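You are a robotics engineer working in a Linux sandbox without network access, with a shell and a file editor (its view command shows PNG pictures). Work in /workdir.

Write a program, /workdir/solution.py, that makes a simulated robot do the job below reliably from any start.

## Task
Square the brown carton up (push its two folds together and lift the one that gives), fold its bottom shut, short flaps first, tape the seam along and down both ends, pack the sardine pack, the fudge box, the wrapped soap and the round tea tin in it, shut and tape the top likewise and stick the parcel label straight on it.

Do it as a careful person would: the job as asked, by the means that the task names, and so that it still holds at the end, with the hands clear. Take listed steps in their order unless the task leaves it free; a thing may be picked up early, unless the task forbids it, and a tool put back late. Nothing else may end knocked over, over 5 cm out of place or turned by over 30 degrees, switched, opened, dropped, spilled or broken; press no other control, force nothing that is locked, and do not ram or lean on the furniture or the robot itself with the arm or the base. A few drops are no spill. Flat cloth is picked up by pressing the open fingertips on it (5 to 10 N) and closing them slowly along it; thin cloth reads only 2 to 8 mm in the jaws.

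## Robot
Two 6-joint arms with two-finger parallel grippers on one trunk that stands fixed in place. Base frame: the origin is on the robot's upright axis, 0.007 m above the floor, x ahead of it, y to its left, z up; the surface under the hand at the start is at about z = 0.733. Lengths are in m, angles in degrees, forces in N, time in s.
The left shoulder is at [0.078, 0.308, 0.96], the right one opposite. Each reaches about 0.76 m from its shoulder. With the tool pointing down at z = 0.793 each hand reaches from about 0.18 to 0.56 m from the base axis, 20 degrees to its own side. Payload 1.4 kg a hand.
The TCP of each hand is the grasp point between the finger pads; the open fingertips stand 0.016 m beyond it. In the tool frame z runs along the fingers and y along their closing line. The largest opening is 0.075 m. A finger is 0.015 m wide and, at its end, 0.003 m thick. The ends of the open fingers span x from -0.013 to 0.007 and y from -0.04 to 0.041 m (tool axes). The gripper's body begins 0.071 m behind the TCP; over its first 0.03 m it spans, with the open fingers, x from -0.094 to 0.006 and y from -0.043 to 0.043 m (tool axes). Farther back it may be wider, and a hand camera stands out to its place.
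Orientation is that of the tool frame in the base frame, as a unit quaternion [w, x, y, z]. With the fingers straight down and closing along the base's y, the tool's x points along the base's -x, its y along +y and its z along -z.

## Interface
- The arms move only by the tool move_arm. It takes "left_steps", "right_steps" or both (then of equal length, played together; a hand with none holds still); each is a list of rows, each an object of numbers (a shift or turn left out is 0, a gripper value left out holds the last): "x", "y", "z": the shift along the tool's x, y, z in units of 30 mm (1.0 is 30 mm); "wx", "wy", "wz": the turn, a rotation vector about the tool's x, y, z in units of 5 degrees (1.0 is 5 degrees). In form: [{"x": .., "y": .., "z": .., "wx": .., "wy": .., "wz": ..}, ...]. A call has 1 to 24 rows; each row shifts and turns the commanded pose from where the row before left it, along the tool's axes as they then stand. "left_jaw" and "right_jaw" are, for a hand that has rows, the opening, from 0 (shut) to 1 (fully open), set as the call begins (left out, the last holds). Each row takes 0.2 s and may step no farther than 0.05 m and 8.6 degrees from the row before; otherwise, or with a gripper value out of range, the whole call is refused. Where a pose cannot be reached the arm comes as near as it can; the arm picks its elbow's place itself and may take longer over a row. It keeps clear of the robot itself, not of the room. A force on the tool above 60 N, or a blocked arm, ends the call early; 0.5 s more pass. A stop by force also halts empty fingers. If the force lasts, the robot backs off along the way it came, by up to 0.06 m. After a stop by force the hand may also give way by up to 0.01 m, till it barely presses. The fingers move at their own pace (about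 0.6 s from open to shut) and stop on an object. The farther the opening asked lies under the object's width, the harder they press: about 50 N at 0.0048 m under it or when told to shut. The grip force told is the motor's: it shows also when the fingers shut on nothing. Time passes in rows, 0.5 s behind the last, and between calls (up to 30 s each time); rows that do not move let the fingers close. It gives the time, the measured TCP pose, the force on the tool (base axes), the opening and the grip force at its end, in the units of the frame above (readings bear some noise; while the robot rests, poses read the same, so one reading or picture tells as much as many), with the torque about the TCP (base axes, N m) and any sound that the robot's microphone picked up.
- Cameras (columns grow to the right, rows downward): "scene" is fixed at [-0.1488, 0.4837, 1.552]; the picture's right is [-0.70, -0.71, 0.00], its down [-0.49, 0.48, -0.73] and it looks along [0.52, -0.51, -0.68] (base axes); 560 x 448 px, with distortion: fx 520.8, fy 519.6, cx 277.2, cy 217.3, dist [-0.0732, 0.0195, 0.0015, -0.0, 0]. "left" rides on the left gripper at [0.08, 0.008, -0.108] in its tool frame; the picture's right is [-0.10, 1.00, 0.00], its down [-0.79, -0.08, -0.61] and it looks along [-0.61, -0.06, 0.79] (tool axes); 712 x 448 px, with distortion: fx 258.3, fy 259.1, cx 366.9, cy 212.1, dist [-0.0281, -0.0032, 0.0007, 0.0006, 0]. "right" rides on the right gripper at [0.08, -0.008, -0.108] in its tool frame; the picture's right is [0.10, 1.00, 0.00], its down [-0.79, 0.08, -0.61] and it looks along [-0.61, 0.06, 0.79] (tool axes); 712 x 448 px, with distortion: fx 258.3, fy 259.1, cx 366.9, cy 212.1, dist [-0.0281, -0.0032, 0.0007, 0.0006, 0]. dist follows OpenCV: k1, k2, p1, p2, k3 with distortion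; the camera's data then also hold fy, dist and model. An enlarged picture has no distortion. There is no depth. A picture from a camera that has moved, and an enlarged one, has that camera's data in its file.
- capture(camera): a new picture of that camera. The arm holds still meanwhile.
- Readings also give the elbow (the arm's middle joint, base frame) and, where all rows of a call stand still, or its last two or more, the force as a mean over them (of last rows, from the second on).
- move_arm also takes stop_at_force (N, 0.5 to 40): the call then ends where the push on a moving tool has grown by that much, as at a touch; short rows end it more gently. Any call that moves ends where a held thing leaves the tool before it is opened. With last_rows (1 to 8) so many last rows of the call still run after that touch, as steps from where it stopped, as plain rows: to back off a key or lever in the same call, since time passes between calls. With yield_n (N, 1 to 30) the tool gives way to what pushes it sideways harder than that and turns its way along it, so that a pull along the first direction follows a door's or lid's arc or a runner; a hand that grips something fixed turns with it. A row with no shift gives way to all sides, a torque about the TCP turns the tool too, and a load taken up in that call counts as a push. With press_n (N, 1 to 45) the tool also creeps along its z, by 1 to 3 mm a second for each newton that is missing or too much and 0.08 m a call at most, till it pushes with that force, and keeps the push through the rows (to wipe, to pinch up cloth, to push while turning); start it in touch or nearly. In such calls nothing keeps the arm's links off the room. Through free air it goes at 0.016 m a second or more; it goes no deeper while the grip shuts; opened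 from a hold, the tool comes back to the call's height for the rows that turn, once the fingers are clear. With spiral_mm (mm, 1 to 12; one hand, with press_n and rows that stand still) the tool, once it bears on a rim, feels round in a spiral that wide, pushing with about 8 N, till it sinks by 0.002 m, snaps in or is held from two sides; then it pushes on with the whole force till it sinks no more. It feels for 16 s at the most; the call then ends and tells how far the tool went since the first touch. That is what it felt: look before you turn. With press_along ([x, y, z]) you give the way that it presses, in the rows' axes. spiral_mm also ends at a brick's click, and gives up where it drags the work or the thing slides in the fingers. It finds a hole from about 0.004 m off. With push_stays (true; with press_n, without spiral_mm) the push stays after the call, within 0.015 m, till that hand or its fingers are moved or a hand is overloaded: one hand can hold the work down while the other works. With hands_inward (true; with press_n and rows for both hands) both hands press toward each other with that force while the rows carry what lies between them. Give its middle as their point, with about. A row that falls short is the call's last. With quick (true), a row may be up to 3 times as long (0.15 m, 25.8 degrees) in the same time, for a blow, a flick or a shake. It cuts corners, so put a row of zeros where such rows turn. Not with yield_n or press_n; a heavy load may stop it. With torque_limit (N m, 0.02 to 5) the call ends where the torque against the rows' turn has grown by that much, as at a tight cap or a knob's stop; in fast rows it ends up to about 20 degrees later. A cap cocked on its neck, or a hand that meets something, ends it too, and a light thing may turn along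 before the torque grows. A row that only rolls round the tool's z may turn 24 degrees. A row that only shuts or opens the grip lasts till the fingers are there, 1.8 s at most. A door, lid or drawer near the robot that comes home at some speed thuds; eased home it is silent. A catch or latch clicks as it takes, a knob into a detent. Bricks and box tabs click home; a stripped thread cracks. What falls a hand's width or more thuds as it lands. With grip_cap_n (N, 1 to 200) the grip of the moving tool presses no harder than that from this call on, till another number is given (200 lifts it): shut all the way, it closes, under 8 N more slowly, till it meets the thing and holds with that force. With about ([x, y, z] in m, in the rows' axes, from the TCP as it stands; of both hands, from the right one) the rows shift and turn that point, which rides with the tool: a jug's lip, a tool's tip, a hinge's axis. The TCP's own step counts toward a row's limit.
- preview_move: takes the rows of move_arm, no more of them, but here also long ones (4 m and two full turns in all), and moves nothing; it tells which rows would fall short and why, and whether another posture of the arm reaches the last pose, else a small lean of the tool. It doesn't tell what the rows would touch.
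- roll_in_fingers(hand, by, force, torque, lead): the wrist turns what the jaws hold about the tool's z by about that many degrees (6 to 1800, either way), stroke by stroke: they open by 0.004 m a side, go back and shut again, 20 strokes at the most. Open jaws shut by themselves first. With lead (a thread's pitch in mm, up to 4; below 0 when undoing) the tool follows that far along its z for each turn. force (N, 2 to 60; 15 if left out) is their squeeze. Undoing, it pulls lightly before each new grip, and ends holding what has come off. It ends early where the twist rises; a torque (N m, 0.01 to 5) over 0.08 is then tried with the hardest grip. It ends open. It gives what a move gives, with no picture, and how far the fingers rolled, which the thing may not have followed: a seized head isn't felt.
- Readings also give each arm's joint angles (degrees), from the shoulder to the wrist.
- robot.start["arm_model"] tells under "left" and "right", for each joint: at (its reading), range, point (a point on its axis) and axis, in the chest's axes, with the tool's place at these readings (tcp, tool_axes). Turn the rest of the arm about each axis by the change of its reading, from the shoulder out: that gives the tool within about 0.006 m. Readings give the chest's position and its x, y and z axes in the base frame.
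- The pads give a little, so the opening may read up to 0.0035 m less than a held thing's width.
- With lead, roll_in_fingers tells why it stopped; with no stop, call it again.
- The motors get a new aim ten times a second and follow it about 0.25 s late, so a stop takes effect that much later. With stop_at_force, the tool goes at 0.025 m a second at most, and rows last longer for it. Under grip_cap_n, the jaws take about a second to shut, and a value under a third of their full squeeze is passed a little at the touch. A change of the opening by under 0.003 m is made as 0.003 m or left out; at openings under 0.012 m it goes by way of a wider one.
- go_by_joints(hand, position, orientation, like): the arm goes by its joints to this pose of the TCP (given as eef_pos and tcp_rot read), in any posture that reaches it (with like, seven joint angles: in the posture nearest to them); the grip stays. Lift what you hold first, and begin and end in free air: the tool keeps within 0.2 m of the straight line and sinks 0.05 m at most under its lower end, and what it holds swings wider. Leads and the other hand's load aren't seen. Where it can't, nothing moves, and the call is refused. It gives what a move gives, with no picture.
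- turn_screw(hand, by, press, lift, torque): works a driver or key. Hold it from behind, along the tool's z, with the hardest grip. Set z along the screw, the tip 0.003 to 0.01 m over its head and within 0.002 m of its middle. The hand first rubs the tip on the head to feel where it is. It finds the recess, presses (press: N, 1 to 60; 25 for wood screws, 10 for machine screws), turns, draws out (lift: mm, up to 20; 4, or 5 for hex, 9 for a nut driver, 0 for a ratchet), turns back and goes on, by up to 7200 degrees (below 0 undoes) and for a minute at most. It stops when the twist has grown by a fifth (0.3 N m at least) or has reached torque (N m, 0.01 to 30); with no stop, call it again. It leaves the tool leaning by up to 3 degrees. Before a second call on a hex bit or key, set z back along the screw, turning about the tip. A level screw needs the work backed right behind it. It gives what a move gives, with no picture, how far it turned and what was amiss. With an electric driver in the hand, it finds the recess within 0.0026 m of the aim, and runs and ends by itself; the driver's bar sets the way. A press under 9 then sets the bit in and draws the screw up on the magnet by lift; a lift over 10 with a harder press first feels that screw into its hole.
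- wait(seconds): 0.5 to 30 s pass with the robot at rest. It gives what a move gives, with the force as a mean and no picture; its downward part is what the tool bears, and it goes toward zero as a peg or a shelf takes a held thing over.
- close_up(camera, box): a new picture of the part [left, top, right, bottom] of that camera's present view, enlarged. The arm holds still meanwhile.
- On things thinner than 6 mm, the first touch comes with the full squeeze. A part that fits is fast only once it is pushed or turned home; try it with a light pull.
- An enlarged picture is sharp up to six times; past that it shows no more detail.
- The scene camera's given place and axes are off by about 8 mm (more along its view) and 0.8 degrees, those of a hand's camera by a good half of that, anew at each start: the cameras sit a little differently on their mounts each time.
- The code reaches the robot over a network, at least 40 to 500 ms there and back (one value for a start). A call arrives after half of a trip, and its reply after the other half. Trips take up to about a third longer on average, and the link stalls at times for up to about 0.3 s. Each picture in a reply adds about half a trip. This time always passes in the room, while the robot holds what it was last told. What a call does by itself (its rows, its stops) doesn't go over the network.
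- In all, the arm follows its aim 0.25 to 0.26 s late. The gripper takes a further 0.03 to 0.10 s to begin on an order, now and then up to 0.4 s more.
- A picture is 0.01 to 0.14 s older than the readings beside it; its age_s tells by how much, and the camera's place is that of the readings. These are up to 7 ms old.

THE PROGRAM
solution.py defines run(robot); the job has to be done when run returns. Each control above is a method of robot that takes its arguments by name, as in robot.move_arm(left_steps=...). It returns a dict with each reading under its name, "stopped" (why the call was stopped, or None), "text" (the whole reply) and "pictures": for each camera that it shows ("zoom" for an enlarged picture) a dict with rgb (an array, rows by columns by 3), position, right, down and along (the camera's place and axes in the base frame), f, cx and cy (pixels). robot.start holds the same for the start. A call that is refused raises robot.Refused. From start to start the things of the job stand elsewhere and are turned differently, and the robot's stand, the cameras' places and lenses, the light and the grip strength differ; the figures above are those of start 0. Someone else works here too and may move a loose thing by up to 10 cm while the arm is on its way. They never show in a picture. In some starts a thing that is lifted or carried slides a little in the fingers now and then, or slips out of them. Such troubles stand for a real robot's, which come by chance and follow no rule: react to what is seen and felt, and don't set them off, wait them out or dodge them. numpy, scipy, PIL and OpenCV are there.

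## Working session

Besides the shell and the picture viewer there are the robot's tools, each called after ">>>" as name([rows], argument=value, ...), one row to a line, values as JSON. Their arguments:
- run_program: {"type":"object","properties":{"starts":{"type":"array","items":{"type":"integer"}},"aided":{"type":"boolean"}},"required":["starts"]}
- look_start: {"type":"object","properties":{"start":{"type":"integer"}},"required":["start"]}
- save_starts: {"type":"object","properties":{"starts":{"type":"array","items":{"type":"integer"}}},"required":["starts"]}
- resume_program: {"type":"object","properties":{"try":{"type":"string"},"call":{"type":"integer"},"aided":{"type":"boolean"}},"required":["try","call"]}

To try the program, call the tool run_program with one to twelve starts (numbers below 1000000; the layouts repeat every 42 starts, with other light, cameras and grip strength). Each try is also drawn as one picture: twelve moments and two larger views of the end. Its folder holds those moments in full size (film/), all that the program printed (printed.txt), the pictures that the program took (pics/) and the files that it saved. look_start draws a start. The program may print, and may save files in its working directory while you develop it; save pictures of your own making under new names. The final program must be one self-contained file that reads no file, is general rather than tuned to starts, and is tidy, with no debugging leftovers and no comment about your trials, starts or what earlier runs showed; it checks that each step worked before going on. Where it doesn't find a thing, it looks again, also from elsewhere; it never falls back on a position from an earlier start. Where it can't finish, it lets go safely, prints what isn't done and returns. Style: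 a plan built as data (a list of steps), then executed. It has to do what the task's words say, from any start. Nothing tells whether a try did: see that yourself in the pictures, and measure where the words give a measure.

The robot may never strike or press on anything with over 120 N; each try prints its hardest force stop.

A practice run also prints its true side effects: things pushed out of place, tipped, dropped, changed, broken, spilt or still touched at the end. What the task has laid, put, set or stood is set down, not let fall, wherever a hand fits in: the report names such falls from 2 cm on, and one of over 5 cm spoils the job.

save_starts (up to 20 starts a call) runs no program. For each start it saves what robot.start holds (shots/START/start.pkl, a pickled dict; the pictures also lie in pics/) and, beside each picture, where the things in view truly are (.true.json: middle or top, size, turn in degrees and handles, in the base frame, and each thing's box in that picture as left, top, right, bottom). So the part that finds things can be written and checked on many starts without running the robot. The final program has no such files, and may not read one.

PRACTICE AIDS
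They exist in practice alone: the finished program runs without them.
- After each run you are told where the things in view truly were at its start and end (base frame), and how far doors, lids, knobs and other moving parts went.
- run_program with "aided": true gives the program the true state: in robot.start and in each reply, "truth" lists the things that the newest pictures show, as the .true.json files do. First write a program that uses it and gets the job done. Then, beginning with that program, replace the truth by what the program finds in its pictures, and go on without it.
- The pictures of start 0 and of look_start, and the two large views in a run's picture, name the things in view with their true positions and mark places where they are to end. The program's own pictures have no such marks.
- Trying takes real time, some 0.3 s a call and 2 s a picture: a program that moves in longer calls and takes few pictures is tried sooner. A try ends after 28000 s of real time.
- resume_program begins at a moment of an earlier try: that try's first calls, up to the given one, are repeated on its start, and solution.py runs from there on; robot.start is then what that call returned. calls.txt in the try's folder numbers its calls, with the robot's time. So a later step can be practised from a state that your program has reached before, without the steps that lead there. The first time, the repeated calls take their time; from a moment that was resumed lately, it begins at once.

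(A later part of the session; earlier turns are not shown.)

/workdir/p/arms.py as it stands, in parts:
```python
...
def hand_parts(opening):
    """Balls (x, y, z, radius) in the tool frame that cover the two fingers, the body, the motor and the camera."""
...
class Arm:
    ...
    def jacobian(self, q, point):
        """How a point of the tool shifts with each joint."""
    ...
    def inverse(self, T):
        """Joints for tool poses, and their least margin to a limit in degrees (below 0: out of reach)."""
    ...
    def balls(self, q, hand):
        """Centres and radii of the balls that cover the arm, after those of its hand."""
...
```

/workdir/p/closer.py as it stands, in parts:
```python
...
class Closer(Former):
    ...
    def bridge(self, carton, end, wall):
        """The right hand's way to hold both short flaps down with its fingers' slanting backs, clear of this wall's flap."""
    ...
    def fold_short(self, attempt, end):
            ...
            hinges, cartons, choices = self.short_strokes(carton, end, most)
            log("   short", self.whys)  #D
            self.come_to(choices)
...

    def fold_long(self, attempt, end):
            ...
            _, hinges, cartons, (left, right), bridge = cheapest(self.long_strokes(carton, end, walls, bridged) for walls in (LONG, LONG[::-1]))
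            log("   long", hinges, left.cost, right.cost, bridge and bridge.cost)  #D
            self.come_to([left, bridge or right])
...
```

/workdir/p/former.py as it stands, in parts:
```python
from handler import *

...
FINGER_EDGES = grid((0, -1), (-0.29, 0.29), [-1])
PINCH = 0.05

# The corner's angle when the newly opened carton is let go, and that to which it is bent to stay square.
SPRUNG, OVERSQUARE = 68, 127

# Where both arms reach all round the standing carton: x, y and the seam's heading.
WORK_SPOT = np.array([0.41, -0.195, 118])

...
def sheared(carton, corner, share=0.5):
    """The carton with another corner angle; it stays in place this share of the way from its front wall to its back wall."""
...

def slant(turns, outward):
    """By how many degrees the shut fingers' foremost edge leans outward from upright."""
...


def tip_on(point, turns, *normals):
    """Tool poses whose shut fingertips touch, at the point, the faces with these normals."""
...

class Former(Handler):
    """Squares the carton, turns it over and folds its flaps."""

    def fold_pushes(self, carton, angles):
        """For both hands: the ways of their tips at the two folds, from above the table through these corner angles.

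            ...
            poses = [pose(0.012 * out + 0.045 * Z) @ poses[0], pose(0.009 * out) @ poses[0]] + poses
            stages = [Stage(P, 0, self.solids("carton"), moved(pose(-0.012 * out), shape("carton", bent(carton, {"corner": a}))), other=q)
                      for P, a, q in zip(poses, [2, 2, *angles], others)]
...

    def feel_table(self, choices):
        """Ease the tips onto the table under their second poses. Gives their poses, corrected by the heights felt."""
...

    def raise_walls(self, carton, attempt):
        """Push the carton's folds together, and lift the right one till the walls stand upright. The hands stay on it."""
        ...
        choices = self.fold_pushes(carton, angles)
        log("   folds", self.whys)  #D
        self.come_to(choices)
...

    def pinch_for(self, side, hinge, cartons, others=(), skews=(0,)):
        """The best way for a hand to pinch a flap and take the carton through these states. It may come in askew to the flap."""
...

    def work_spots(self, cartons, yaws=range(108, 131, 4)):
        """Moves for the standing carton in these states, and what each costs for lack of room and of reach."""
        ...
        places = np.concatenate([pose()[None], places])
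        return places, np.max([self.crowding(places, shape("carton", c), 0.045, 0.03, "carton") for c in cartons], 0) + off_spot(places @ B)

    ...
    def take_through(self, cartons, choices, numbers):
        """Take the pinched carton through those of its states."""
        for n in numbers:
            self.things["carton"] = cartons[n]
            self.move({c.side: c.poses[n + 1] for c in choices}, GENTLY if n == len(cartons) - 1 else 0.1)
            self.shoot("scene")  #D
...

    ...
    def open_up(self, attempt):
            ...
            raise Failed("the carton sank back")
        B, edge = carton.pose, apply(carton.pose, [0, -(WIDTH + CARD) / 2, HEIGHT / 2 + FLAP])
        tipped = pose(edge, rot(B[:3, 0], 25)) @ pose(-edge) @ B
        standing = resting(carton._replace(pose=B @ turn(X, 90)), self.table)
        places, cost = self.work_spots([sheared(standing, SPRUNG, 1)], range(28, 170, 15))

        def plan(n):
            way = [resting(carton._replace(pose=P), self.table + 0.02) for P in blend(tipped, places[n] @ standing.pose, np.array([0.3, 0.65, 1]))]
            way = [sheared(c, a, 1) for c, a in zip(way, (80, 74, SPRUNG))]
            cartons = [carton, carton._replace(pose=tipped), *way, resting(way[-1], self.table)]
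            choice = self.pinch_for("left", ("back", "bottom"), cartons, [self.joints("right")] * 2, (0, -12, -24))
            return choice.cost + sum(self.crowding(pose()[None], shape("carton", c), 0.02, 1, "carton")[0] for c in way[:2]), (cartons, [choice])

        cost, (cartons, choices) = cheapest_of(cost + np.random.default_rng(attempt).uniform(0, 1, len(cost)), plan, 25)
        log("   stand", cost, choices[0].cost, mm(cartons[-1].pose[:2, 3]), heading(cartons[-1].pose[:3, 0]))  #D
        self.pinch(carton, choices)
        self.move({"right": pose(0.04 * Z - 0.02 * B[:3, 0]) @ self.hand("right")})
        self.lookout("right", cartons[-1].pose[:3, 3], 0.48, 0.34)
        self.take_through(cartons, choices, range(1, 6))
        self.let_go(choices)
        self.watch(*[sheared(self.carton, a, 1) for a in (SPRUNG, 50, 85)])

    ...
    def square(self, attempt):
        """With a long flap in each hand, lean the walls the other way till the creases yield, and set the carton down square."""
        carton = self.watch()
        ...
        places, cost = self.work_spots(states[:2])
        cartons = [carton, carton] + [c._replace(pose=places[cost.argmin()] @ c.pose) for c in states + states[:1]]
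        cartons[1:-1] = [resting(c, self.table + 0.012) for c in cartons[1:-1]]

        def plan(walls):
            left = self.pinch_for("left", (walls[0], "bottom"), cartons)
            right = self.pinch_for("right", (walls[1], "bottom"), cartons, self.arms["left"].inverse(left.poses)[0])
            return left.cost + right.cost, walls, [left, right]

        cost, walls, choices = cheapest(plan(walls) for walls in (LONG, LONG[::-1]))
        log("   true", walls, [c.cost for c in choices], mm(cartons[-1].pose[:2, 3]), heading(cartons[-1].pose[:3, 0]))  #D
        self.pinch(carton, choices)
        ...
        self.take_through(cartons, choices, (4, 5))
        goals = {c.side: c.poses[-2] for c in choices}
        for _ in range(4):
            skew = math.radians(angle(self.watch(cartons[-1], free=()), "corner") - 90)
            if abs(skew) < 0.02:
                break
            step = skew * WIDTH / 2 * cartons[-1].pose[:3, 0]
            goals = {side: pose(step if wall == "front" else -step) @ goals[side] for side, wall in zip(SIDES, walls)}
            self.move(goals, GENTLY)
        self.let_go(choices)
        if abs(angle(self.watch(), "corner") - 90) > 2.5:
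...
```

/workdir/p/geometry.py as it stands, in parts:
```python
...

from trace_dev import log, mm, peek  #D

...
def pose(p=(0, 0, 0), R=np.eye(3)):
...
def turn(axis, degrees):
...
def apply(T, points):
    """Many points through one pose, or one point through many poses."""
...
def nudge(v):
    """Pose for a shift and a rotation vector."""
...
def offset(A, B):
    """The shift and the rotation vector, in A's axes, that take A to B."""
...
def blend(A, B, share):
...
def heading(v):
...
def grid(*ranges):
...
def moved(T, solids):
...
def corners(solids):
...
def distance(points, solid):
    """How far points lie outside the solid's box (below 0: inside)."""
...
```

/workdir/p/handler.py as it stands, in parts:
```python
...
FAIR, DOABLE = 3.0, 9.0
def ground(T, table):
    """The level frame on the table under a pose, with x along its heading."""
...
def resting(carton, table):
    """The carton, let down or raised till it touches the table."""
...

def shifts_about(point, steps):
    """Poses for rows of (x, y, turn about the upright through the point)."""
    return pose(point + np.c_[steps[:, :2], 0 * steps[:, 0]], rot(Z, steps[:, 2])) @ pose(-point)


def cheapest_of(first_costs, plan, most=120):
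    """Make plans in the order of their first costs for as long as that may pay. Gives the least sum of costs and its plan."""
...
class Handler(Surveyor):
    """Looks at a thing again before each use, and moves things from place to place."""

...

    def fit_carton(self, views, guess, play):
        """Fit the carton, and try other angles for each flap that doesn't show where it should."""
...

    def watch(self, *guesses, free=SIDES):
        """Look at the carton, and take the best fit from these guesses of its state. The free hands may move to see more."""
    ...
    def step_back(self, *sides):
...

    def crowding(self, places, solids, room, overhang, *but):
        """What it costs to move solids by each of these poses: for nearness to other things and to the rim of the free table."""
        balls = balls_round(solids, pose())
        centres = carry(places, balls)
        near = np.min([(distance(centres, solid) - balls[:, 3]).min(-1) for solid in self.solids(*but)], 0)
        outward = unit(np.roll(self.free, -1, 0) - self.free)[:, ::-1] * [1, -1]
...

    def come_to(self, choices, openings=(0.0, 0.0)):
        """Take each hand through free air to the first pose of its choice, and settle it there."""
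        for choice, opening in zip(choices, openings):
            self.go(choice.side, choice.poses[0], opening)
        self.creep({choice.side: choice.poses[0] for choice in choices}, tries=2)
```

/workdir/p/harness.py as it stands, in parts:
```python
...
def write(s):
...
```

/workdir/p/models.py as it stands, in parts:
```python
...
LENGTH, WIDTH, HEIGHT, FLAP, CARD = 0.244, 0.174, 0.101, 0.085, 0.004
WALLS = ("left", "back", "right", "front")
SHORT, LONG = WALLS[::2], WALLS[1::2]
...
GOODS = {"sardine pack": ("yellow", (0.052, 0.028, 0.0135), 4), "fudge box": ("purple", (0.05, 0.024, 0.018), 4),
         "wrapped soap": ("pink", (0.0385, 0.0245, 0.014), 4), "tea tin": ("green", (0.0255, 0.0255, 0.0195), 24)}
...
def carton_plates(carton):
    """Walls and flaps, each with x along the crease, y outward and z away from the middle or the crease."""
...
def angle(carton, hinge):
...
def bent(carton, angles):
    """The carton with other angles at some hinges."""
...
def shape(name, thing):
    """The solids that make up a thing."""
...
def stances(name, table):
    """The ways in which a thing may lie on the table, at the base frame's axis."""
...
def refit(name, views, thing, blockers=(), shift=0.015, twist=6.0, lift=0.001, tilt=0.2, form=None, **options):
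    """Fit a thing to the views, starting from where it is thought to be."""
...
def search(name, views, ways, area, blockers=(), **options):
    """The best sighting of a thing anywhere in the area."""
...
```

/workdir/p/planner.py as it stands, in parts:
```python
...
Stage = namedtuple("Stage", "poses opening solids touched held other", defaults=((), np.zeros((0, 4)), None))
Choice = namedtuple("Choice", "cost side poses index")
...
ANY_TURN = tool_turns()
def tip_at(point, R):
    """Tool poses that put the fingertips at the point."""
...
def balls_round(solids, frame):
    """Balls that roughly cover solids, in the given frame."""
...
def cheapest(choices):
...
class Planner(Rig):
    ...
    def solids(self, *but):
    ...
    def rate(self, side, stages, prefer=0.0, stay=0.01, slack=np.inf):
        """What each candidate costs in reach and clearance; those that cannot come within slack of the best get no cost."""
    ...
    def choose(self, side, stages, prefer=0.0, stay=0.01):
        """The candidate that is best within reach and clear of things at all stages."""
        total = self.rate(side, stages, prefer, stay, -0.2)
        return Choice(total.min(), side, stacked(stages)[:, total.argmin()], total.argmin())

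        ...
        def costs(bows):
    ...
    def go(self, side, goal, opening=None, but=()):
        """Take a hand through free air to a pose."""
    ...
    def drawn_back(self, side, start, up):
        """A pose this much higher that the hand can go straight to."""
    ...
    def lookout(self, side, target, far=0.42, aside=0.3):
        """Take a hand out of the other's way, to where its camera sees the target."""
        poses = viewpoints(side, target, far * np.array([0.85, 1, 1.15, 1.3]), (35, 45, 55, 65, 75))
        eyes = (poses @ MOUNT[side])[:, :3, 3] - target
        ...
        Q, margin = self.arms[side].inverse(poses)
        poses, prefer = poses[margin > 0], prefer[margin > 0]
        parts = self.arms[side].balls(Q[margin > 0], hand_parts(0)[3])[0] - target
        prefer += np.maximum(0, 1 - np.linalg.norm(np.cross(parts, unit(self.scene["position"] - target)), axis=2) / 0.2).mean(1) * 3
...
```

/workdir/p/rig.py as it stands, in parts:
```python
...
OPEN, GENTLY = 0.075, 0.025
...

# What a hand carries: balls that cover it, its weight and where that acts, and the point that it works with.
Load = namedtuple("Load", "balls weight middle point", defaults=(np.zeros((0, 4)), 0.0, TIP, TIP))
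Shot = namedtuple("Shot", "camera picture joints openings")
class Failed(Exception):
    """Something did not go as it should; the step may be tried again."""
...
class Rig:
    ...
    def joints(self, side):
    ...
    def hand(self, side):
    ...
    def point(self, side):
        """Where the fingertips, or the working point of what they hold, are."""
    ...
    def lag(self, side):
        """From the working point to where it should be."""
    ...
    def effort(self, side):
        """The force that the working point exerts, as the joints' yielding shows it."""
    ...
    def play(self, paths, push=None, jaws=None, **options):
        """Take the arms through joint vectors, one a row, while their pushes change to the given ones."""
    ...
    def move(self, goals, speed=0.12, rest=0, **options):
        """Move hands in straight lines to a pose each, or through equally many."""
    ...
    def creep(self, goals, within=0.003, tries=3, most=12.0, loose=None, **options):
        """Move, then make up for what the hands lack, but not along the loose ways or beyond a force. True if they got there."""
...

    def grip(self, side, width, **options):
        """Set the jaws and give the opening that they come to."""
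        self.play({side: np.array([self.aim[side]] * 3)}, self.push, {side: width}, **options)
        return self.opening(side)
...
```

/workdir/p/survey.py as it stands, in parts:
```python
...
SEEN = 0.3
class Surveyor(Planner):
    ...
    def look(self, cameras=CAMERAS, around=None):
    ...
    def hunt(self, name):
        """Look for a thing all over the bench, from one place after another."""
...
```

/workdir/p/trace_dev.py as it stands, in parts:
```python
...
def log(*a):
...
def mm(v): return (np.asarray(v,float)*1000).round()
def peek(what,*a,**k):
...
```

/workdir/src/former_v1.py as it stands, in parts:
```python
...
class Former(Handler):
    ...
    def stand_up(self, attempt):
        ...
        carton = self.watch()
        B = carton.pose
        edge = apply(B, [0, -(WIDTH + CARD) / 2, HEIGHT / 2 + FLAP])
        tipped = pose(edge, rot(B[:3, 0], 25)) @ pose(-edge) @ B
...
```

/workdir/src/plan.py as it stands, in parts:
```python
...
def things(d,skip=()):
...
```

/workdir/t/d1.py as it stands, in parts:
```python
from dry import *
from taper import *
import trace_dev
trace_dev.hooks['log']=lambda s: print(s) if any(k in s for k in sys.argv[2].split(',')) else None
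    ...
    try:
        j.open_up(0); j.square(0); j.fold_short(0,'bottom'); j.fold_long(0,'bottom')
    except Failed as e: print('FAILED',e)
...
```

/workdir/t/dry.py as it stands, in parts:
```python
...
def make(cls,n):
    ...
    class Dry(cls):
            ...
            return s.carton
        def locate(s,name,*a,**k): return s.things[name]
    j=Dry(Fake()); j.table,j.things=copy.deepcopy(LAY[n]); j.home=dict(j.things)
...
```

```bash
cd /workdir && cat > p/mover.py <<'E'
from handler import *

# ---------------------------------------------------------------- picking and placing the goods

SOFT_GRIP = 12


def level_frames(name, thing):
    """Frames in a thing's middle with z up and y along a way in which the jaws may close on it; and its half sizes in them."""
    solid = shape(name, thing)[0]
    up = int(np.abs(solid.pose[2, :3]).argmax())
    across, along = sorted(set(range(3)) - {up}, key=lambda k: solid.half[k])
    yaws = np.arange(0, 360, 20) if solid.sides > 4 and up == 2 else heading(solid.pose[:3, along]) + np.array([0, 180])
    return pose(solid.pose[:3, 3], rot(Z, yaws)), solid.half[[along, across, up]]


def grips_on(half):
    """Tool poses in the level frame of a thing with these half sizes, and what each costs."""
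    tilt, off = grid(range(-48, 49, 6), (0, -0.25, 0.25) if half[0] > 0.03 else [0]).T
    turns = rot(Y, 180 + tilt)
    height = np.maximum(half[2] - 0.022, 0.005 - half[2] + 0.008 * np.abs(turns[:, 2]).sum(1))
    return tip_at(np.outer(off * half[0], X) + np.outer(height, Z) + 0.008 * turns[:, :, 2], turns), (tilt / 45) ** 2 + np.abs(off)


class Mover(Handler):
    """Moves the goods from place to place."""

    def close_look(self, side, name):
        """Find a thing afresh in a hand's camera and the scene's. Gives whether it lies about where it was."""
        thing = self.things[name]
        views = self.look((side, "scene"), corners(shape(name, thing)).mean(0) + 0.15 * grid((-1, 1), (-1, 1), [0]))
        seen = self.find_near(name, views)
        peek("seen", self, name, views, seen)  #D
        if seen.score < SEEN:
            self.things[name] = self.hunt(name)
            return False
        slip = offset(views[0].eye, seen.fit.eyes[0])
        near = apply(views[0].eye @ inv(nudge(0.6 * slip)) @ inv(views[0].eye), seen.thing.pose[:3, 3])
        self.things[name] = seen.thing._replace(pose=pose(np.r_[near[:2], seen.thing.pose[2, 3]], seen.thing.pose[:3, :3]))
        return astray(name, thing, seen.thing) < 0.012

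    def pick_plan(self, side, name, goals, costs, rise):
        """The best way for a hand to take a thing so that it can also put it at one of the goals."""
        frames, half = level_frames(name, self.things[name])
        grips, prefer = grips_on(half)
        pairs = (goals @ grips[:, None]).reshape(-1, 4, 4)
        placing = self.rate(side, self.put_stages(name, pairs, 2 * half[1], rise), np.add.outer(prefer, costs).ravel(), 0, 3)
        leans = pose(np.outer((0, 0.006, 0.006), Z), rot(X, (0, -10, 10)))
        poses = ((frames @ leans[:, None]).reshape(-1, 4, 4) @ grips[:, None]).reshape(-1, 4, 4)
        prefer = np.add.outer(np.minimum(placing.reshape(len(grips), -1).min(1), 99), np.repeat([0, 2, 2], len(frames))).ravel()
        opening, others = min(OPEN, 2 * half[1] + 0.024), self.solids(name)
        choice = self.choose(side, [Stage(pose(0.045 * Z) @ poses @ pose(-0.025 * Z), opening, self.solids()), Stage(poses, opening, others)], prefer)
        return choice.cost, choice, grips[choice.index // (3 * len(frames))], opening

    def put_stages(self, name, poses, width, rise):
        return [Stage(pose(up * Z) @ poses, width + 0.012, self.solids(name)) for up in (rise, rise / 2, 0)]

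    def take(self, name, goals, costs, rise):
        """Pick a thing up with the hand that can best put it at one of the goals. Gives that hand."""
        for _ in range(4):
            cost, choice, grip, opening = cheapest(self.pick_plan(side, name, goals, costs, rise) for side in SIDES)
            log("   pick", name, choice.side, cost)  #D
            side, before = choice.side, self.things[name]
            self.make_way(choice)
            self.come_to([choice], [opening])
            if self.close_look(side, name):
                break
        else:
            raise Failed(f"the {name} does not stay where it was seen")
        (old, half), (new, _) = (level_frames(name, thing) for thing in (before, self.things[name]))
        change = new[gap(new, old[0])[1].argmin()] @ inv(old[0]) if len(old) == 2 else pose(new[0, :3, 3] - old[0, :3, 3])
        goal = change @ choice.poses[1]
        self.creep({side: pose(0.034 * Z) @ goal}, 0.002, 2, speed=0.08)
        if not self.creep({side: goal}, 0.003, 2, 4, speed=0.035) and np.linalg.norm(self.lag(side)) > 0.008:
            raise Failed(f"the fingers met something on their way to the {name}")
        if abs(self.grip(side, 0, SOFT_GRIP) - 2 * half[1]) > 0.011:
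            raise Failed(f"the jaws missed the {name}")
        self.hold(side, name, grip, 1.0)
        self.move({side: self.drawn_back(side, goal, 0.07)}, 0.08)
        return side

    def put(self, side, goals, costs, rise):
        """Set what the hand holds down at the best of the goals."""
        load, width = self.load[side], self.opening(side)
        choice = self.choose(side, self.put_stages(load.name, goals @ load.grip, width, rise), costs)
        log("   put", load.name, self.why, mm(goals[choice.index][:3, 3]))  #D
        self.make_way(choice)
        self.come_to([choice], [None])
        self.creep({side: [choice.poses[1], pose(0.018 * Z) @ choice.poses[2]]}, 0.003, 2, 4, speed=0.08)
        self.move({side: choice.poses[2]}, GENTLY, push={side: -2.5 * Z})
        log("   landed", mm(self.lag(side)), self.effort(side).round())  #D
        if self.lag(side)[2] < -0.017:
            self.move({side: choice.poses[1::-1]}, 0.08)
            raise Failed(f"the {load.name} met something before it was down")
        self.release(side, width + 0.013)
        self.move({side: choice.poses[1::-1]}, 0.08)

    def free_spots(self, name, thing, keep_off=(), handy=1.0):
        """Level frames for a thing on the table, and what each costs for lack of room and for being far from the right arm."""
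        half = level_frames(name, thing)[1]
        x, y, yaw = grid(np.arange(0.2, 0.6, 0.025), np.arange(-0.6, 0.45, 0.025), range(0, 180, 45)).T
        spots = pose(np.c_[x, y, np.full(len(x), self.table + half[2])], rot(Z, yaw))
        left, right = (np.hypot(x - SHOULDER[side][0], y - SHOULDER[side][1]) for side in SIDES)
        own = left if thing.pose[1, 3] > -0.1 else right
        cost = self.crowding(spots, [Solid(pose(), half)], self.solids(name) + list(keep_off), 0.055, 0.01) + 2 * np.hypot(x - thing.pose[0, 3], y - thing.pose[1, 3])
        cost += handy * np.clip((right - 0.42) / 0.04, 0, 1.5) ** 2 + (np.maximum(0, np.abs(own - 0.34) - 0.1) / 0.03) ** 2 + (np.maximum(0, 0.28 - x) / 0.03) ** 2
        best = np.argsort(cost)[:30]
        return np.concatenate([spots[best], spots[best] @ turn(Z, 180)]), np.tile(cost[best] - cost.min(), 2)

    def shift_aside(self, name, keep_off=(), handy=1.0):
        spots = self.free_spots(name, self.things[name], keep_off, handy)
        side = self.take(name, *spots, 0.06)
        self.put(side, *spots, 0.06)
        self.close_look(side, name)

    def make_room(self, zones):
        """Move the goods that lie in these solids out of them."""
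        for name in GOODS:
            if min(distance(corners(shape(name, self.things[name])), zone).min() for zone in zones) < 0:
                self.shift_aside(name, [zone._replace(half=np.subtract(zone.half, 0.015)) for zone in zones])
                self.step_back()
E
python3 - <<'E'
import re
def sub(path,*pairs):
    s=open(path).read()
    for a,b in pairs:
        assert a in s,(path,a); s=s.replace(a,b)
    open(path,'w').write(s)
sub('p/rig.py',('''# What a hand carries: balls that cover it, its weight and where that acts, and the point that it works with.
Load = namedtuple("Load", "balls weight middle point", defaults=(np.zeros((0, 4)), 0.0, TIP, TIP))''',
'''# What a hand carries, in the tool frame: balls that cover it, its weight and where that acts, and the point that it works with;
# then its name, the thing itself, and the tool's pose in its level frame.
Load = namedtuple("Load", "balls weight middle point name thing grip", defaults=(np.zeros((0, 4)), 0.0, TIP, TIP, None, None, None))'''),
('''    def grip(self, side, width, **options):''','''    def grip(self, side, width, force=200):'''),
('''self.play({side: np.array([self.aim[side]] * 3)}, self.push, {side: width}, **options)''','''self.play({side: np.array([self.aim[side]] * (4 if force > 50 else 7))}, self.push, {side: width}, grip_cap_n=force)'''))
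sub('p/handler.py',('''def shifts_about(point, steps):
    """Poses for rows of (x, y, turn about the upright through the point)."""
    return pose(point + np.c_[steps[:, :2], 0 * steps[:, 0]], rot(Z, steps[:, 2])) @ pose(-point)
''','''def astray(name, one, other):
    """How far a thing in one state sticks out of where it is in the other."""
    first, second = (shape(name, thing) for thing in (one, other))
    points = np.concatenate([corners([s]) if s.sides == 4 else apply(s.pose, np.r_[np.eye(3), -np.eye(3)] * s.half) for s in first])
    return np.min([distance(points, solid) for solid in second], 0).max()
'''),
('''    """Looks at a thing again before each use, and moves things from place to place."""''','''    """Keeps track of the things, which may be moved meanwhile, and of what the hands hold."""'''),
('''    def fit_carton(''','''    def find_near(self, name, views):
        """The best sighting of a loose thing where it was, or else round about."""
        thing, blockers = self.things[name], self.blockers(name)
        seen = refit(name, views, thing, blockers, form=np.full(len(thing.form), 0.02))
        if seen.score < 0.45:
            area = np.repeat(thing.pose[:2, 3], 2) + [-0.16, 0.16, -0.16, 0.16]
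            ways = [way._replace(form=thing.form) for way in stances(name, self.table)]
            seen = max(seen, search(name, views, ways, area, blockers, lift=0.003, form=np.full(len(thing.form), 0.02)), key=lambda s: s.score + 0.08 * (s is seen))
        return seen

    def review(self):
        """Look over the bench, and note which of the loose things have been moved."""
        views = self.look()
        for name in self.things.keys() & {"feeder", "tape gun", *GOODS}:
            seen = self.find_near(name, views)
            if seen.score > 0.45 and astray(name, seen.thing, self.things[name]) > 0.012:
                peek("seen", self, name, views, seen)  #D
                self.things[name] = seen.thing

    def hold(self, side, name, grip, weight, middle=np.zeros(3)):
        """From now on the thing rides with the hand."""
        thing = self.things.pop(name)
        thing = thing._replace(pose=inv(self.hand(side)) @ thing.pose)
        self.load[side] = Load(balls_round(shape(name, thing), pose()), weight, apply(thing.pose, middle), TIP, name, thing, grip)

    def unload(self, side):
        load = self.load[side]
        if load.name:
            self.things[load.name] = load.thing._replace(pose=self.hand(side) @ load.thing.pose)
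        self.load[side] = Load()

    def release(self, side, opening):
        """Ease the push off, so that the hand stays where it is, and open the jaws."""
        self.unload(side)
        self.bias[side] = np.zeros(6)
        self.play({side: np.array([self.joints(side)] * 2)})
        self.grip(side, opening)

    def make_way(self, choice):
        """Take the other hand away if it is near where this one is to go."""
        other, Q = OTHER[choice.side], self.arms[choice.side].inverse(choice.poses)[0]
        mine, theirs = (self.arms[side].balls(q, hand_parts(0)[2])[0].reshape(-1, 3) for side, q in ((choice.side, Q), (other, self.joints(other))))
        if np.linalg.norm(mine[:, None] - theirs, axis=2).min() < 0.22:
            self.lookout(other, choice.poses[-1][:3, 3], 0.5, 0.42)

    def fit_carton('''),
('''    def crowding(self, places, solids, room, overhang, *but):
        """What it costs to move solids by each of these poses: for nearness to other things and to the rim of the free table."""''',
'''    def crowding(self, places, solids, others, room, overhang):
        """What it costs to move solids by each of these poses: for nearness to the others and to the rim of the free table."""'''),
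('for solid in self.solids(*but)], 0)','for solid in others], 0)'),
('''        for choice, opening in zip(choices, openings):
''','''        for choice in choices:
            if choice.cost > DOABLE:
                raise Failed(f"the {choice.side} hand lacks reach or room")
        for choice, opening in zip(choices, openings):
'''))
sub('p/former.py',('from handler import','from mover import'),('SPRUNG, OVERSQUARE = 68,','SPRUNG, OVERSQUARE = 55,'),
('def work_spots(self, cartons, yaws=range(108, 131, 4)):','def work_spots(self, cartons, yaws=range(108, 131, 4), but=()):'),
('shape("carton", c), 0.045, 0.03, "carton")','shape("carton", c), self.solids("carton", *but), 0.045, 0.03)'),
('shape("carton", c), 0.02, 1, "carton")','shape("carton", c), self.solids("carton"), 0.02, 1)'),
('self.table + 0.02) for P in blend','self.table + 0.05) for P in blend'),('(80, 74, SPRUNG)','(65, 60, SPRUNG)'),
('carton._replace(pose=tipped), *way','sheared(carton._replace(pose=tipped), 82, 1), *way'),
('''        self.take_through(cartons, choices, range(1, 6))
''','''        self.take_through(cartons, choices, range(1, 6))
'''),
('''            self.things["carton"] = cartons[n]
''','''            self.things["carton"], landing = cartons[n], n == len(cartons) - 1
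            for c in choices:
                middle = apply(inv(c.poses[n + 1]), sheared(cartons[n], 90).pose[:3, 3]) if len(choices) == 1 else TIP
                self.load[c.side] = Load(weight=0 if landing else CARTON_WEIGHT / len(choices), middle=middle)
'''),('GENTLY if n == len(cartons) - 1 else 0.1','0.035 if landing else 0.1'),('PINCH = 0.05\n','PINCH, CARTON_WEIGHT = 0.05, 1.4\n'),
('''        def plan(walls):
            left = self.pinch_for("left", (walls[0], "bottom"), cartons)
            right = self.pinch_for("right", (walls[1], "bottom"), cartons, self.arms["left"].inverse(left.poses)[0])
            return left.cost + right.cost, walls, [left, right]

        cost, walls, choices = cheapest(plan(walls) for walls in (LONG, LONG[::-1]))
''','''        def plan(n):
            cartons = [carton, carton] + [c._replace(pose=places[n] @ c.pose) for c in states + states[:1]]
            cartons[1:-1], found = [resting(c, self.table + 0.015) for c in cartons[1:-1]], []
            for first in LONG:
                left = self.pinch_for("left", (first, "bottom"), cartons)
                for second in set(WALLS) - {first} if left.cost < DOABLE else ["left"]:
                    right = self.pinch_for("right", (second, "bottom"), cartons, self.arms["left"].inverse(left.poses)[0])
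                    found.append((left.cost + right.cost + 1.5 * (second in SHORT), (cartons, (first, second), [left, right])))
            return cheapest(found)

        cost, (cartons, walls, choices) = cheapest_of(cost + np.random.default_rng(attempt).uniform(0, 0.5, len(cost)), plan, 4)
'''),
('''        cartons = [carton, carton] + [c._replace(pose=places[cost.argmin()] @ c.pose) for c in states + states[:1]]
        cartons[1:-1] = [resting(c, self.table + 0.012) for c in cartons[1:-1]]
''',''),
('''        goals = {c.side: c.poses[-2] for c in choices}
        for _ in range(4):
            skew = math.radians(angle(self.watch(cartons[-1], free=()), "corner") - 90)
            if abs(skew) < 0.02:
                break
            step = skew * WIDTH / 2 * cartons[-1].pose[:3, 0]
            goals = {side: pose(step if wall == "front" else -step) @ goals[side] for side, wall in zip(SIDES, walls)}
            self.move(goals, GENTLY)
''','''        aim = 90
        for _ in range(4):
            skew = angle(self.watch(cartons[-1], free=()), "corner") - 90
            if abs(skew) < 1.2:
                break
            aim -= skew
            planned, wanted = carton_plates(cartons[-1]), carton_plates(sheared(cartons[-1], aim))
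            self.move({c.side: wanted[wall].pose @ inv(planned[wall].pose) @ c.poses[-2] for c, wall in zip(choices, walls)}, GENTLY)
'''),('With a long flap in each hand','With a flap in each hand'),
('    def fold_pushes(self, carton, angles):','    def fold_pushes(self, carton, angles, but=()):'),
('Stage(P, 0, self.solids("carton"), moved(','Stage(P, 0, self.solids("carton", *but), moved('),
('''    def raise_walls(''','''    def opening_cost(self, carton):
        """How hard the flat carton is to open and take where it lies, were the goods out of the way."""
        left, right = self.fold_pushes(carton, (2, 25, 60, 88), GOODS)
        tube, others = bent(carton, {"corner": 92}), [self.arms["right"].inverse(right.poses[-2])[0]] * 2
        return max(left.cost, right.cost, self.pinch_for("left", ("back", "bottom"), [tube, tipped(tube)], others, (0, -12, -24)).cost)

    def nudge_plan(self, carton):
        """The push on an edge that brings the flat carton nearest to where it is easily opened, if any does."""
        G, slab = ground(carton.pose, self.table) @ pose(-0.085 * X), np.array([0.206, 0.1355, 0.004])
        edge, along, aside, length = grid((0, 90, 180, 270), np.linspace(-0.88, 0.88, 9), (-10, 0, 10), (0.03, 0.055, 0.08)).T
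        normals = rot(Z, edge) @ X
        points, ways = (normals + along[:, None] * np.cross(Z, normals)) * slab * [1, 1, 0], -rot(Z, edge + aside) @ X
        lever = np.cross(points, ways)[:, 2]
        twist = np.c_[ways, np.outer(lever / 0.12 ** 2, Z)] * (length / (1 + (lever / 0.12) ** 2))[:, None]
        places = [G @ nudge(share * twist) for share in (0, 0.25, 0.5, 0.75, 1)]
        fixed, hands = self.solids("carton", *GOODS), [Solid(pose([0.245 * s, 0, 0.045]), (0.03, 0.02, 0.02)) for s in (1, -1)]

        def badness(P):
            yaw = np.degrees(np.arctan2(P[:, 1, 0], P[:, 0, 0]))
            return (((np.c_[P[:, :2, 3], yaw] - OPENING_SPOT) / [0.07, 0.12, 16]) ** 2).sum(1) + self.crowding(P, hands, fixed, 0.03, 9) / 5

        def squeeze(P):
            return self.crowding(P, [Solid(pose(0.01 * Z), slab)], self.solids("carton"), 0.015, 0.06)

        loss = badness(places[-1]) - badness(G[None]) + np.maximum(0, np.max([squeeze(P) for P in places[2::2]], 0) - squeeze(G[None])) + 3 * length

        def plan(n):
            out, choices = G[:3, :3] @ normals[n], []
            poses = [tip_on(apply(P[n], points[n] + 0.002 * Z), ANY_TURN, out, Z) for P in places]
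            poses = [pose(0.014 * out + 0.045 * Z) @ poses[0], pose(0.012 * out) @ poses[0]] + poses
            for side in SIDES:
                J = self.arms[side].jacobian(self.arms[side].inverse(poses[4])[0], TIP)
                sinking = (J[:, 2] * (-out @ J) / STIFFNESS).sum(1) / (J[:, 2] ** 2 / STIFFNESS).sum(1)
                prefer = np.maximum(0, sinking) ** 2 + np.minimum(0, slant(ANY_TURN, out) / 25) ** 2 + 2 + 2 * ANY_TURN[:, 2, 2]
                choices.append(self.choose(side, [Stage(P, 0, self.solids("carton")) for P in poses], prefer))
            choice = cheapest(choices)
            return 0.5 + choice.cost / 3 + 99 * (choice.cost > FAIR), (choice, out, places[-1][n] @ inv(G))

        cost, made = cheapest_of(loss, plan, 60)
        log("   nudge", badness(G[None]), cost, made[0].side, made[0].cost, mm((made[2] @ G)[:2, 3]), heading((made[2] @ G)[:3, 0]))  #D
        return made if cost < 0.7 else None

    def lay_handy(self, attempt):
        """Push the flat carton by its edges to where both hands can get at it, and move the goods that are in the way."""
        for pushes in range(8):
            carton = self.watch()
            log("   opening cost", self.opening_cost(carton))  #D
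            plan = self.opening_cost(carton) > (1.5 if pushes else 2.2) and self.nudge_plan(carton)
            if not plan:
                break
            choice, out, change = plan
            self.make_way(choice)
            self.come_to([choice])
            way = self.feel_table([choice])[choice.side]
            for goal in way[1:]:
                self.creep({choice.side: goal}, 0.002, 2, 5, {choice.side: [out, np.cross(Z, out)]}, speed=0.05)
                log("     push", mm(self.point(choice.side)[2] - self.table), mm(self.lag(choice.side)), self.effort(choice.side).round())  #D
                if np.linalg.norm(self.effort(choice.side)) > 9:
                    break
            self.move({choice.side: pose(0.01 * out + 0.05 * Z) @ self.hand(choice.side)})
            self.things["carton"] = carton._replace(pose=change @ carton.pose)
            self.step_back(choice.side)
        standing = resting(bent(self.carton, {"corner": 90})._replace(pose=self.carton.pose @ turn(X, 90)), self.table)
        places, cost = self.work_spots([standing], but=GOODS)
        zones = [Solid(places[cost.argmin()] @ standing.pose, (LENGTH / 2 + 0.065, WIDTH / 2 + 0.04, 0.3))]
        if self.fold_pushes(self.carton, (2, 88))[0].cost > 2:
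            zones.append(Solid(ground(self.carton.pose, self.table) @ pose(0.14 * X), (0.06, 0.06, 0.3)))
        self.make_room(zones, [Solid(ground(self.carton.pose, self.table) @ pose(-0.085 * X), (0.27, 0.08, 0.3))])

    def raise_walls('''),
('''        B, edge = carton.pose, apply(carton.pose, [0, -(WIDTH + CARD) / 2, HEIGHT / 2 + FLAP])
        tipped = pose(edge, rot(B[:3, 0], 25)) @ pose(-edge) @ B
''','''        B = carton.pose
'''),('blend(tipped, places','blend(tipped(carton).pose, places'),('sheared(carton._replace(pose=tipped), 82','sheared(tipped(carton), 82'),
('def slant(','''def tipped(carton):
    """The lying carton, with its bottom end raised."""
    edge = apply(carton.pose, [0, -(WIDTH + CARD) / 2, HEIGHT / 2 + FLAP])
    return carton._replace(pose=pose(edge, rot(carton.pose[:3, 0], 25)) @ pose(-edge) @ carton.pose)


def slant('''),
('''# Where both arms reach all round the standing carton: x, y and the seam's heading.
WORK_SPOT = np.array([0.41, -0.195, 118])''','''# Where both arms reach all round the flat carton and the standing one: x, y and the heading of its length.
OPENING_SPOT, WORK_SPOT = np.array([0.43, -0.24, 80]), np.array([0.41, -0.195, 118])'''),
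('''            return choice.cost + sum(self.crowding''','''            self.whys = min([self.why] + ([self.whys] if isinstance(self.whys, tuple) else []))  #D
            return choice.cost + sum(self.crowding'''),('''heading(cartons[-1].pose[:3, 0]))  #D
        self.pinch(carton, choices)
        self.move({"right"''','''heading(cartons[-1].pose[:3, 0]), self.whys if choices[0].cost > 2.5 else "")  #D
        self.pinch(carton, choices)
        self.move({"right"'''))
sub('p/mover.py',('''    def make_room(self, zones):
        """Move the goods that lie in these solids out of them."""''','''    def make_room(self, zones, keep_off=()):
        """Move the goods that lie in these solids out of them."""'''),('for zone in zones])\n','for zone in zones] + list(keep_off))\n'))
sub('p/planner.py',('''        poses, prefer = poses[margin > 0], prefer[margin > 0]
        parts = self.arms[side].balls(Q[margin > 0],''','''        fair = margin > min(0, margin.max() - 5)
        poses, prefer = poses[fair], prefer[fair]
        parts = self.arms[side].balls(Q[fair],'''),('far * np.array([0.85, 1, 1.15, 1.3])','far * np.array([0.7, 0.85, 1, 1.15, 1.3])'))
sub('t/dry.py',('        def locate(s,name,*a,**k): return s.things[name]','''        def close_look(s,side,name): j.fake_width=2*GOODS[name][1][1] if name in GOODS else .022; return True
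        def review(s): pass
        def pinch(s,*a): j.fake_width=.003; cls.pinch(s,*a)'''))
open('sub.py','w').write('''def sub(path,*pairs):
    path='/workdir/'+path; s=open(path).read()
    for a,b in pairs:
        assert a in s,(path,a); s=s.replace(a,b)
    open(path,'w').write(s)
def cut(path,a,b,new=''):
    path='/workdir/'+path; s=open(path).read(); i=s.index(a); j=s.index(b,i) if b else len(s); open(path,'w').write(s[:i]+new+s[j:])
''')
E
sed -i 's/j.open_up(0);/j.lay_handy(0); j.open_up(0);/' t/d1.py; cd t; export OPENBLAS_NUM_THREADS=1
cat > D.sh <<'E'
#!/bin/bash
# D.sh script keywords : dry run on all layouts
export OPENBLAS_NUM_THREADS=1; cd /workdir/t
python3 $1 "${3:-(0,1,2,3,5,6,7)}" $2 > /tmp/a 2>&1 & python3 $1 "${4:-(8,9,10,11,16,18)}" $2 > /tmp/b 2>&1; wait; cat /tmp/a /tmp/b | paste -sd'|' | sed 's/==/\n/g; s/  */ /g'
E
chmod +x D.sh; ./D.sh d1.py FAIL,stand,true,route,nudge,opening,pick
```

```text
 0| opening cost 1.19|Traceback (most recent call last):| File "/workdir/t/d1.py", line 8, in <module>| j.lay_handy(0); j.open_up(0); j.square(0); j.fold_short(0,'bottom'); j.fold_long(0,'bottom')| ~~~~~~~~~~~^^^| File "/workdir/p/former.py", line 145, in lay_handy| self.make_room(zones, [Solid(ground(self.carton.pose, self.table) @ pose(-0.085 * X), (0.27, 0.08, 0.3))])| ^^^^^^^^^^^^^^|AttributeError: 'Dry' object has no attribute 'make_room'|
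 8| opening cost 1.98|Traceback (most recent call last):| File "/workdir/t/d1.py", line 8, in <module>| j.lay_handy(0); j.open_up(0); j.square(0); j.fold_short(0,'bottom'); j.fold_long(0,'bottom')| ~~~~~~~~~~~^^^| File "/workdir/p/former.py", line 145, in lay_handy| self.make_room(zones, [Solid(ground(self.carton.pose, self.table) @ pose(-0.085 * X), (0.27, 0.08, 0.3))])| ^^^^^^^^^^^^^^|AttributeError: 'Dry' object has no attribute 'make_room'
```

```bash
cd /workdir; sed -i 's/class Former(Handler)/class Former(Mover)/' p/former.py; t/D.sh d1.py FAIL,stand,true,route,nudge,opening,pick | cut -c1-700
```

```text
 0| opening cost 1.19| pick fudge box right 0.109| pick tea tin left 0.0465| stand 2.69 1.58 [381 -145] 118 | true (back right) (0.777 0.234) [390 -195] 116|Traceback (most recent call last):| File "/workdir/t/d1.py", line 8, in <module>| j.lay_handy(0); j.open_up(0); j.square(0); j.fold_short(0,'bottom'); j.fold_long(0,'bottom')| ~~~~~~~~~~~~^^^^^^^^^^^^| File "/workdir/p/closer.py", line 121, in fold_short| hinges, cartons, choices = self.short_strokes(carton, end, most)| ~~~~~~~~~~~~~~~~~~^^^^^^^^^^^^^^^^^^^| File "/workdir/p/closer.py", line 66, in short_strokes| self.whys = getattr(self, "whys", [])[-1:] + [self.why] #D| ~~~~~~~~~~~~~~~~~~~~~~~~~~~~~~~^~~~~~~~~~~~|TypeError: can only co
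 8| opening cost 1.98| pick fudge box right 0.133| pick tea tin right 0.89|Traceback (most recent call last):| File "/workdir/t/d1.py", line 8, in <module>| j.lay_handy(0); j.open_up(0); j.square(0); j.fold_short(0,'bottom'); j.fold_long(0,'bottom')| ~~~~~~~~~^^^| File "/workdir/p/former.py", line 243, in open_up| cost, (cartons, choices) = cheapest_of(cost + np.random.default_rng(attempt).uniform(0, 1, len(cost)), plan, 25)| ~~~~~~~~~~~^^^^^^^^^^^^^^^^^^^^^^^^^^^^^^^^^^^^^^^^^^^^^^^^^^^^^^^^^^^^^^^^^^^^^^^^^^| File "/workdir/p/handler.py", line 30, in cheapest_of| cost, made = plan(n)| ~~~~^^^| File "/workdir/p/former.py", line 240, in plan| self.whys = min([self.why] + ([self.whys] if isin
```

```bash
cd /workdir; cat >> p/trace_dev.py <<'E'
WHYS={}
def why(*cs,over=2.5): return [WHYS.get(c.cost) if c.cost>over else (c.side[0],round(c.cost,1)) for c in cs if c]
E
sed -i '/self.whys = \|self.whys.append/d' p/*.py
python3 - <<'E'
from sub import *
sub('p/geometry.py',('import log, mm, peek','import log, mm, peek, why, WHYS'))
sub('p/planner.py',('        return Choice(total.min()','        WHYS[total.min()] = self.why  #D\n        return Choice(total.min()'))
sub('p/former.py',('"   folds", self.whys','"   folds", why(*choices)'),('cost, choices[0].cost, mm','cost, why(*choices), mm'),(', self.whys if choices[0].cost > 2.5 else ""',''),('walls, [c.cost for c in choices]','walls, why(*choices)'))
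sub('p/closer.py',('"   short", self.whys','"   short", why(*choices)'),('left.cost, right.cost, bridge and bridge.cost','why(left, right, bridge)'))
sub('p/mover.py',('load.name, self.why,','load.name, why(choice),'),('name, choice.side, cost)','name, why(choice))'))
E
t/D.sh d1.py FAIL,stand,true,route,nudge,opening,pick,folds | cut -c1-900
```

```text
 0| opening cost 1.19| pick fudge box ((r 0.1))| pick tea tin ((l 0))| folds ((l 1.7) (r 0.6))| stand 2.69 ((l 1.6)) [381 -145] 118| true (back right) ((l 0.8) (r 0.2)) [390 -195] 116|5.3 s cpu, sim 256|
 1| opening cost 1.66| pick wrapped soap ((r 0.2))| pick tea tin ((l 0))| folds ((l 2) (r 0.8))| stand 1.83 ((l 1.2)) [381 -145] 118| true (back right) ((l 0.9) (r 0.3)) [410 -195] 116|5.3 s cpu, sim 269|
 2| opening cost 1.78| pick fudge box ((l 0))| pick wrapped soap ((l 0.9))| folds ((l 0) (r 1.8))| stand 2.82 ((l 2)) [401 -165] 118| true (front right) ((l 1.1) (r 0.3)) [370 -215] 116|5.4 s cpu, sim 240|
 3| opening cost 9.3| nudge [4.85] -0.294 right 0.0402 [317 -352] 90.6| opening cost 3.81| nudge [3.9] 0.542 right 0.451 [320 -363] 83.7| opening cost 2| nudge [3.6] 0.00239 right 0.378 [362 -360] 94.8| opening cost 2.77| nudge [2.81] -0.38 right 1.5 [404 -364] 83.7| opening cost 1.08| pick fudge box ((r 0.3))| pick wrapped soap ((l 0.1))| folds ((l 1.3) (r 0.9))| stand 7.82 ((l 1.8)) [361 -205] 118| true (front right) ((l 0.7) (r 0.2)) [370 -195] 116|31.4 s cpu, sim 334|
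 5| opening cost 2.22| nudge [2.98] 0.672 right 1.67 [522 -340] 76.9| opening cost 1.47| pick fudge box ((l 0.1))| pick tea tin ((r 0.5))| folds ((l 1.5) (r 1.3))| stand 4.9 ((left 3.16 margin 3 lack [0 0.3 0.4 0.2 0.2 0.1 0.1 0] q [-51 41 29 -66 -32 81])) [441 -145] 118| true (front right) ((l 1.2) (r 0.4)) [450 -195] 116|9.2 s cpu, sim 288|
 6| opening cost 0.921| pick wrapped soap ((l 0.3))| folds ((l 1) (r 0.6))| stand 1.92 ((l 1.4)) [381 -145] 118| true (front right) ((l 0.7) (r 0.3)) [390 -175] 120|5.0 s cpu, sim 204|
 7| opening cost 5.46| nudge [8.97] -6.16 right 0.578 [459 -387] 85.7| opening cost 2.77| nudge [2.03] 1.08 right 0.443 [466 -389] 92| pick fudge box ((r 0.1))| pick wrapped soap ((r 2.3))| pick tea tin ((r 0))| folds ((l 1.4) (right 2.77 margin 14 lack [0 0.4 0.2 0 0 0 0 0 0 0 0 0] q [-48 62 -35 53 23 23]))| stand 2.33 ((l 2)) [401 -165] 118| true (front right) ((l 1.1) (r 0.3)) [410 -195] 116|8.4 s cpu, sim 346|
 8| opening cost 1.98| pick fudge box ((r 0.1))| pick tea tin ((r 0.9))| folds ((l 1.7) (r 1.6))| stand 2.59 ((l 2.3)) [401 -165] 118| true (front right) ((l 1.2) (r 0.5)) [410 -215] 116|6.6 s cpu, sim 285|
 9| opening cost 0.873| folds ((l 1.1) (r 0.1))| stand 7.47 ((left 6.84 margin 2 lack [0 0.8 0.9 1 1 1 1 0] q [-54 5 83 -75 -16 72])) [381 -145] 118| true (back right) ((l 0.8) (r 0.3)) [410 -195] 116|5.0 s cpu, sim 204|
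 10| opening cost 38.7| nudge [9.44] -3.47 left 0.254 [537 -212] 107| opening cost 5.25| nudge [5.15] 0.372 right 0.931 [545 -228] 99.7| opening cost 7.99| nudge [4.62] 0.275 left 0.358 [552 -226] 93.4| opening cost 6.44| nudge [4.19] 0.802 right 1.89 [548 -263] 81.2| pick tea tin ((l 0))| folds ((left 7.18 margin 26 lack [1.1 1.2 1.1 1.1 1.1 1.1 1.1 1.1 1.1 1.1 1.1 0] q [-29 41 17 -8 -1 -88]) (right 3.43 margin 22 lack [0 0.3 0.2 0 0 0 0 0 0 0 0 0.5] q [-34 44 15 -5 37 50]))| stand 1.99 ((l 1.2)) [381 -145] 118| true (back right) ((l 0.8) (r 0.3)) [410 -195] 116|15.8 s cpu, sim 297|
 11| opening cost 1.76| folds ((l 1.2) (r 1.8))| stand 3.41 ((l 2.1)) [441 -125] 118| true (front right) ((l 0.8) (r 0.2)) [430 -175] 112|4.8 s cpu, sim 192|
 16| opening cost 2.72| nudge [2.13] -0.996 left 0.501 [445 -285] 76.8| opening cost 0.59| folds ((l 1.9) (r 0.6))| stand 2.99 ((l 2.1)) [401 -165] 118| true (front right) ((l 1.1) (r 0.3)) [410 -195] 116|6.9 s cpu, sim 222|
 18| opening cost 11| nudge [12.6] -8.59 right 0.542 [349 -265] 99.1| opening cost 4.55| nudge [3.04] -0.677 right 2.64 [418 -254] 86.5| opening cost 2.56| nudge [0.746] 0.608 right 0.545 [390 -247] 84| opening cost 2.36| nudge [0.551] 1.04 right 0.831 [419 -245] 86.5| folds ((left 4.27 margin 34 lack [0 0.8 0.7 0.7 0.7 0.7 0.7 0.7 0.8 0.9 0.8 0] q [-37 28 33 -5 -8 -78]) (r 0.6))| stand 2.83 ((l 2.3)) [401 -165] 118| true (front right) ((l 1.1) (r 0.3)) [410 -195] 116|8.9 s cpu, sim 270
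```

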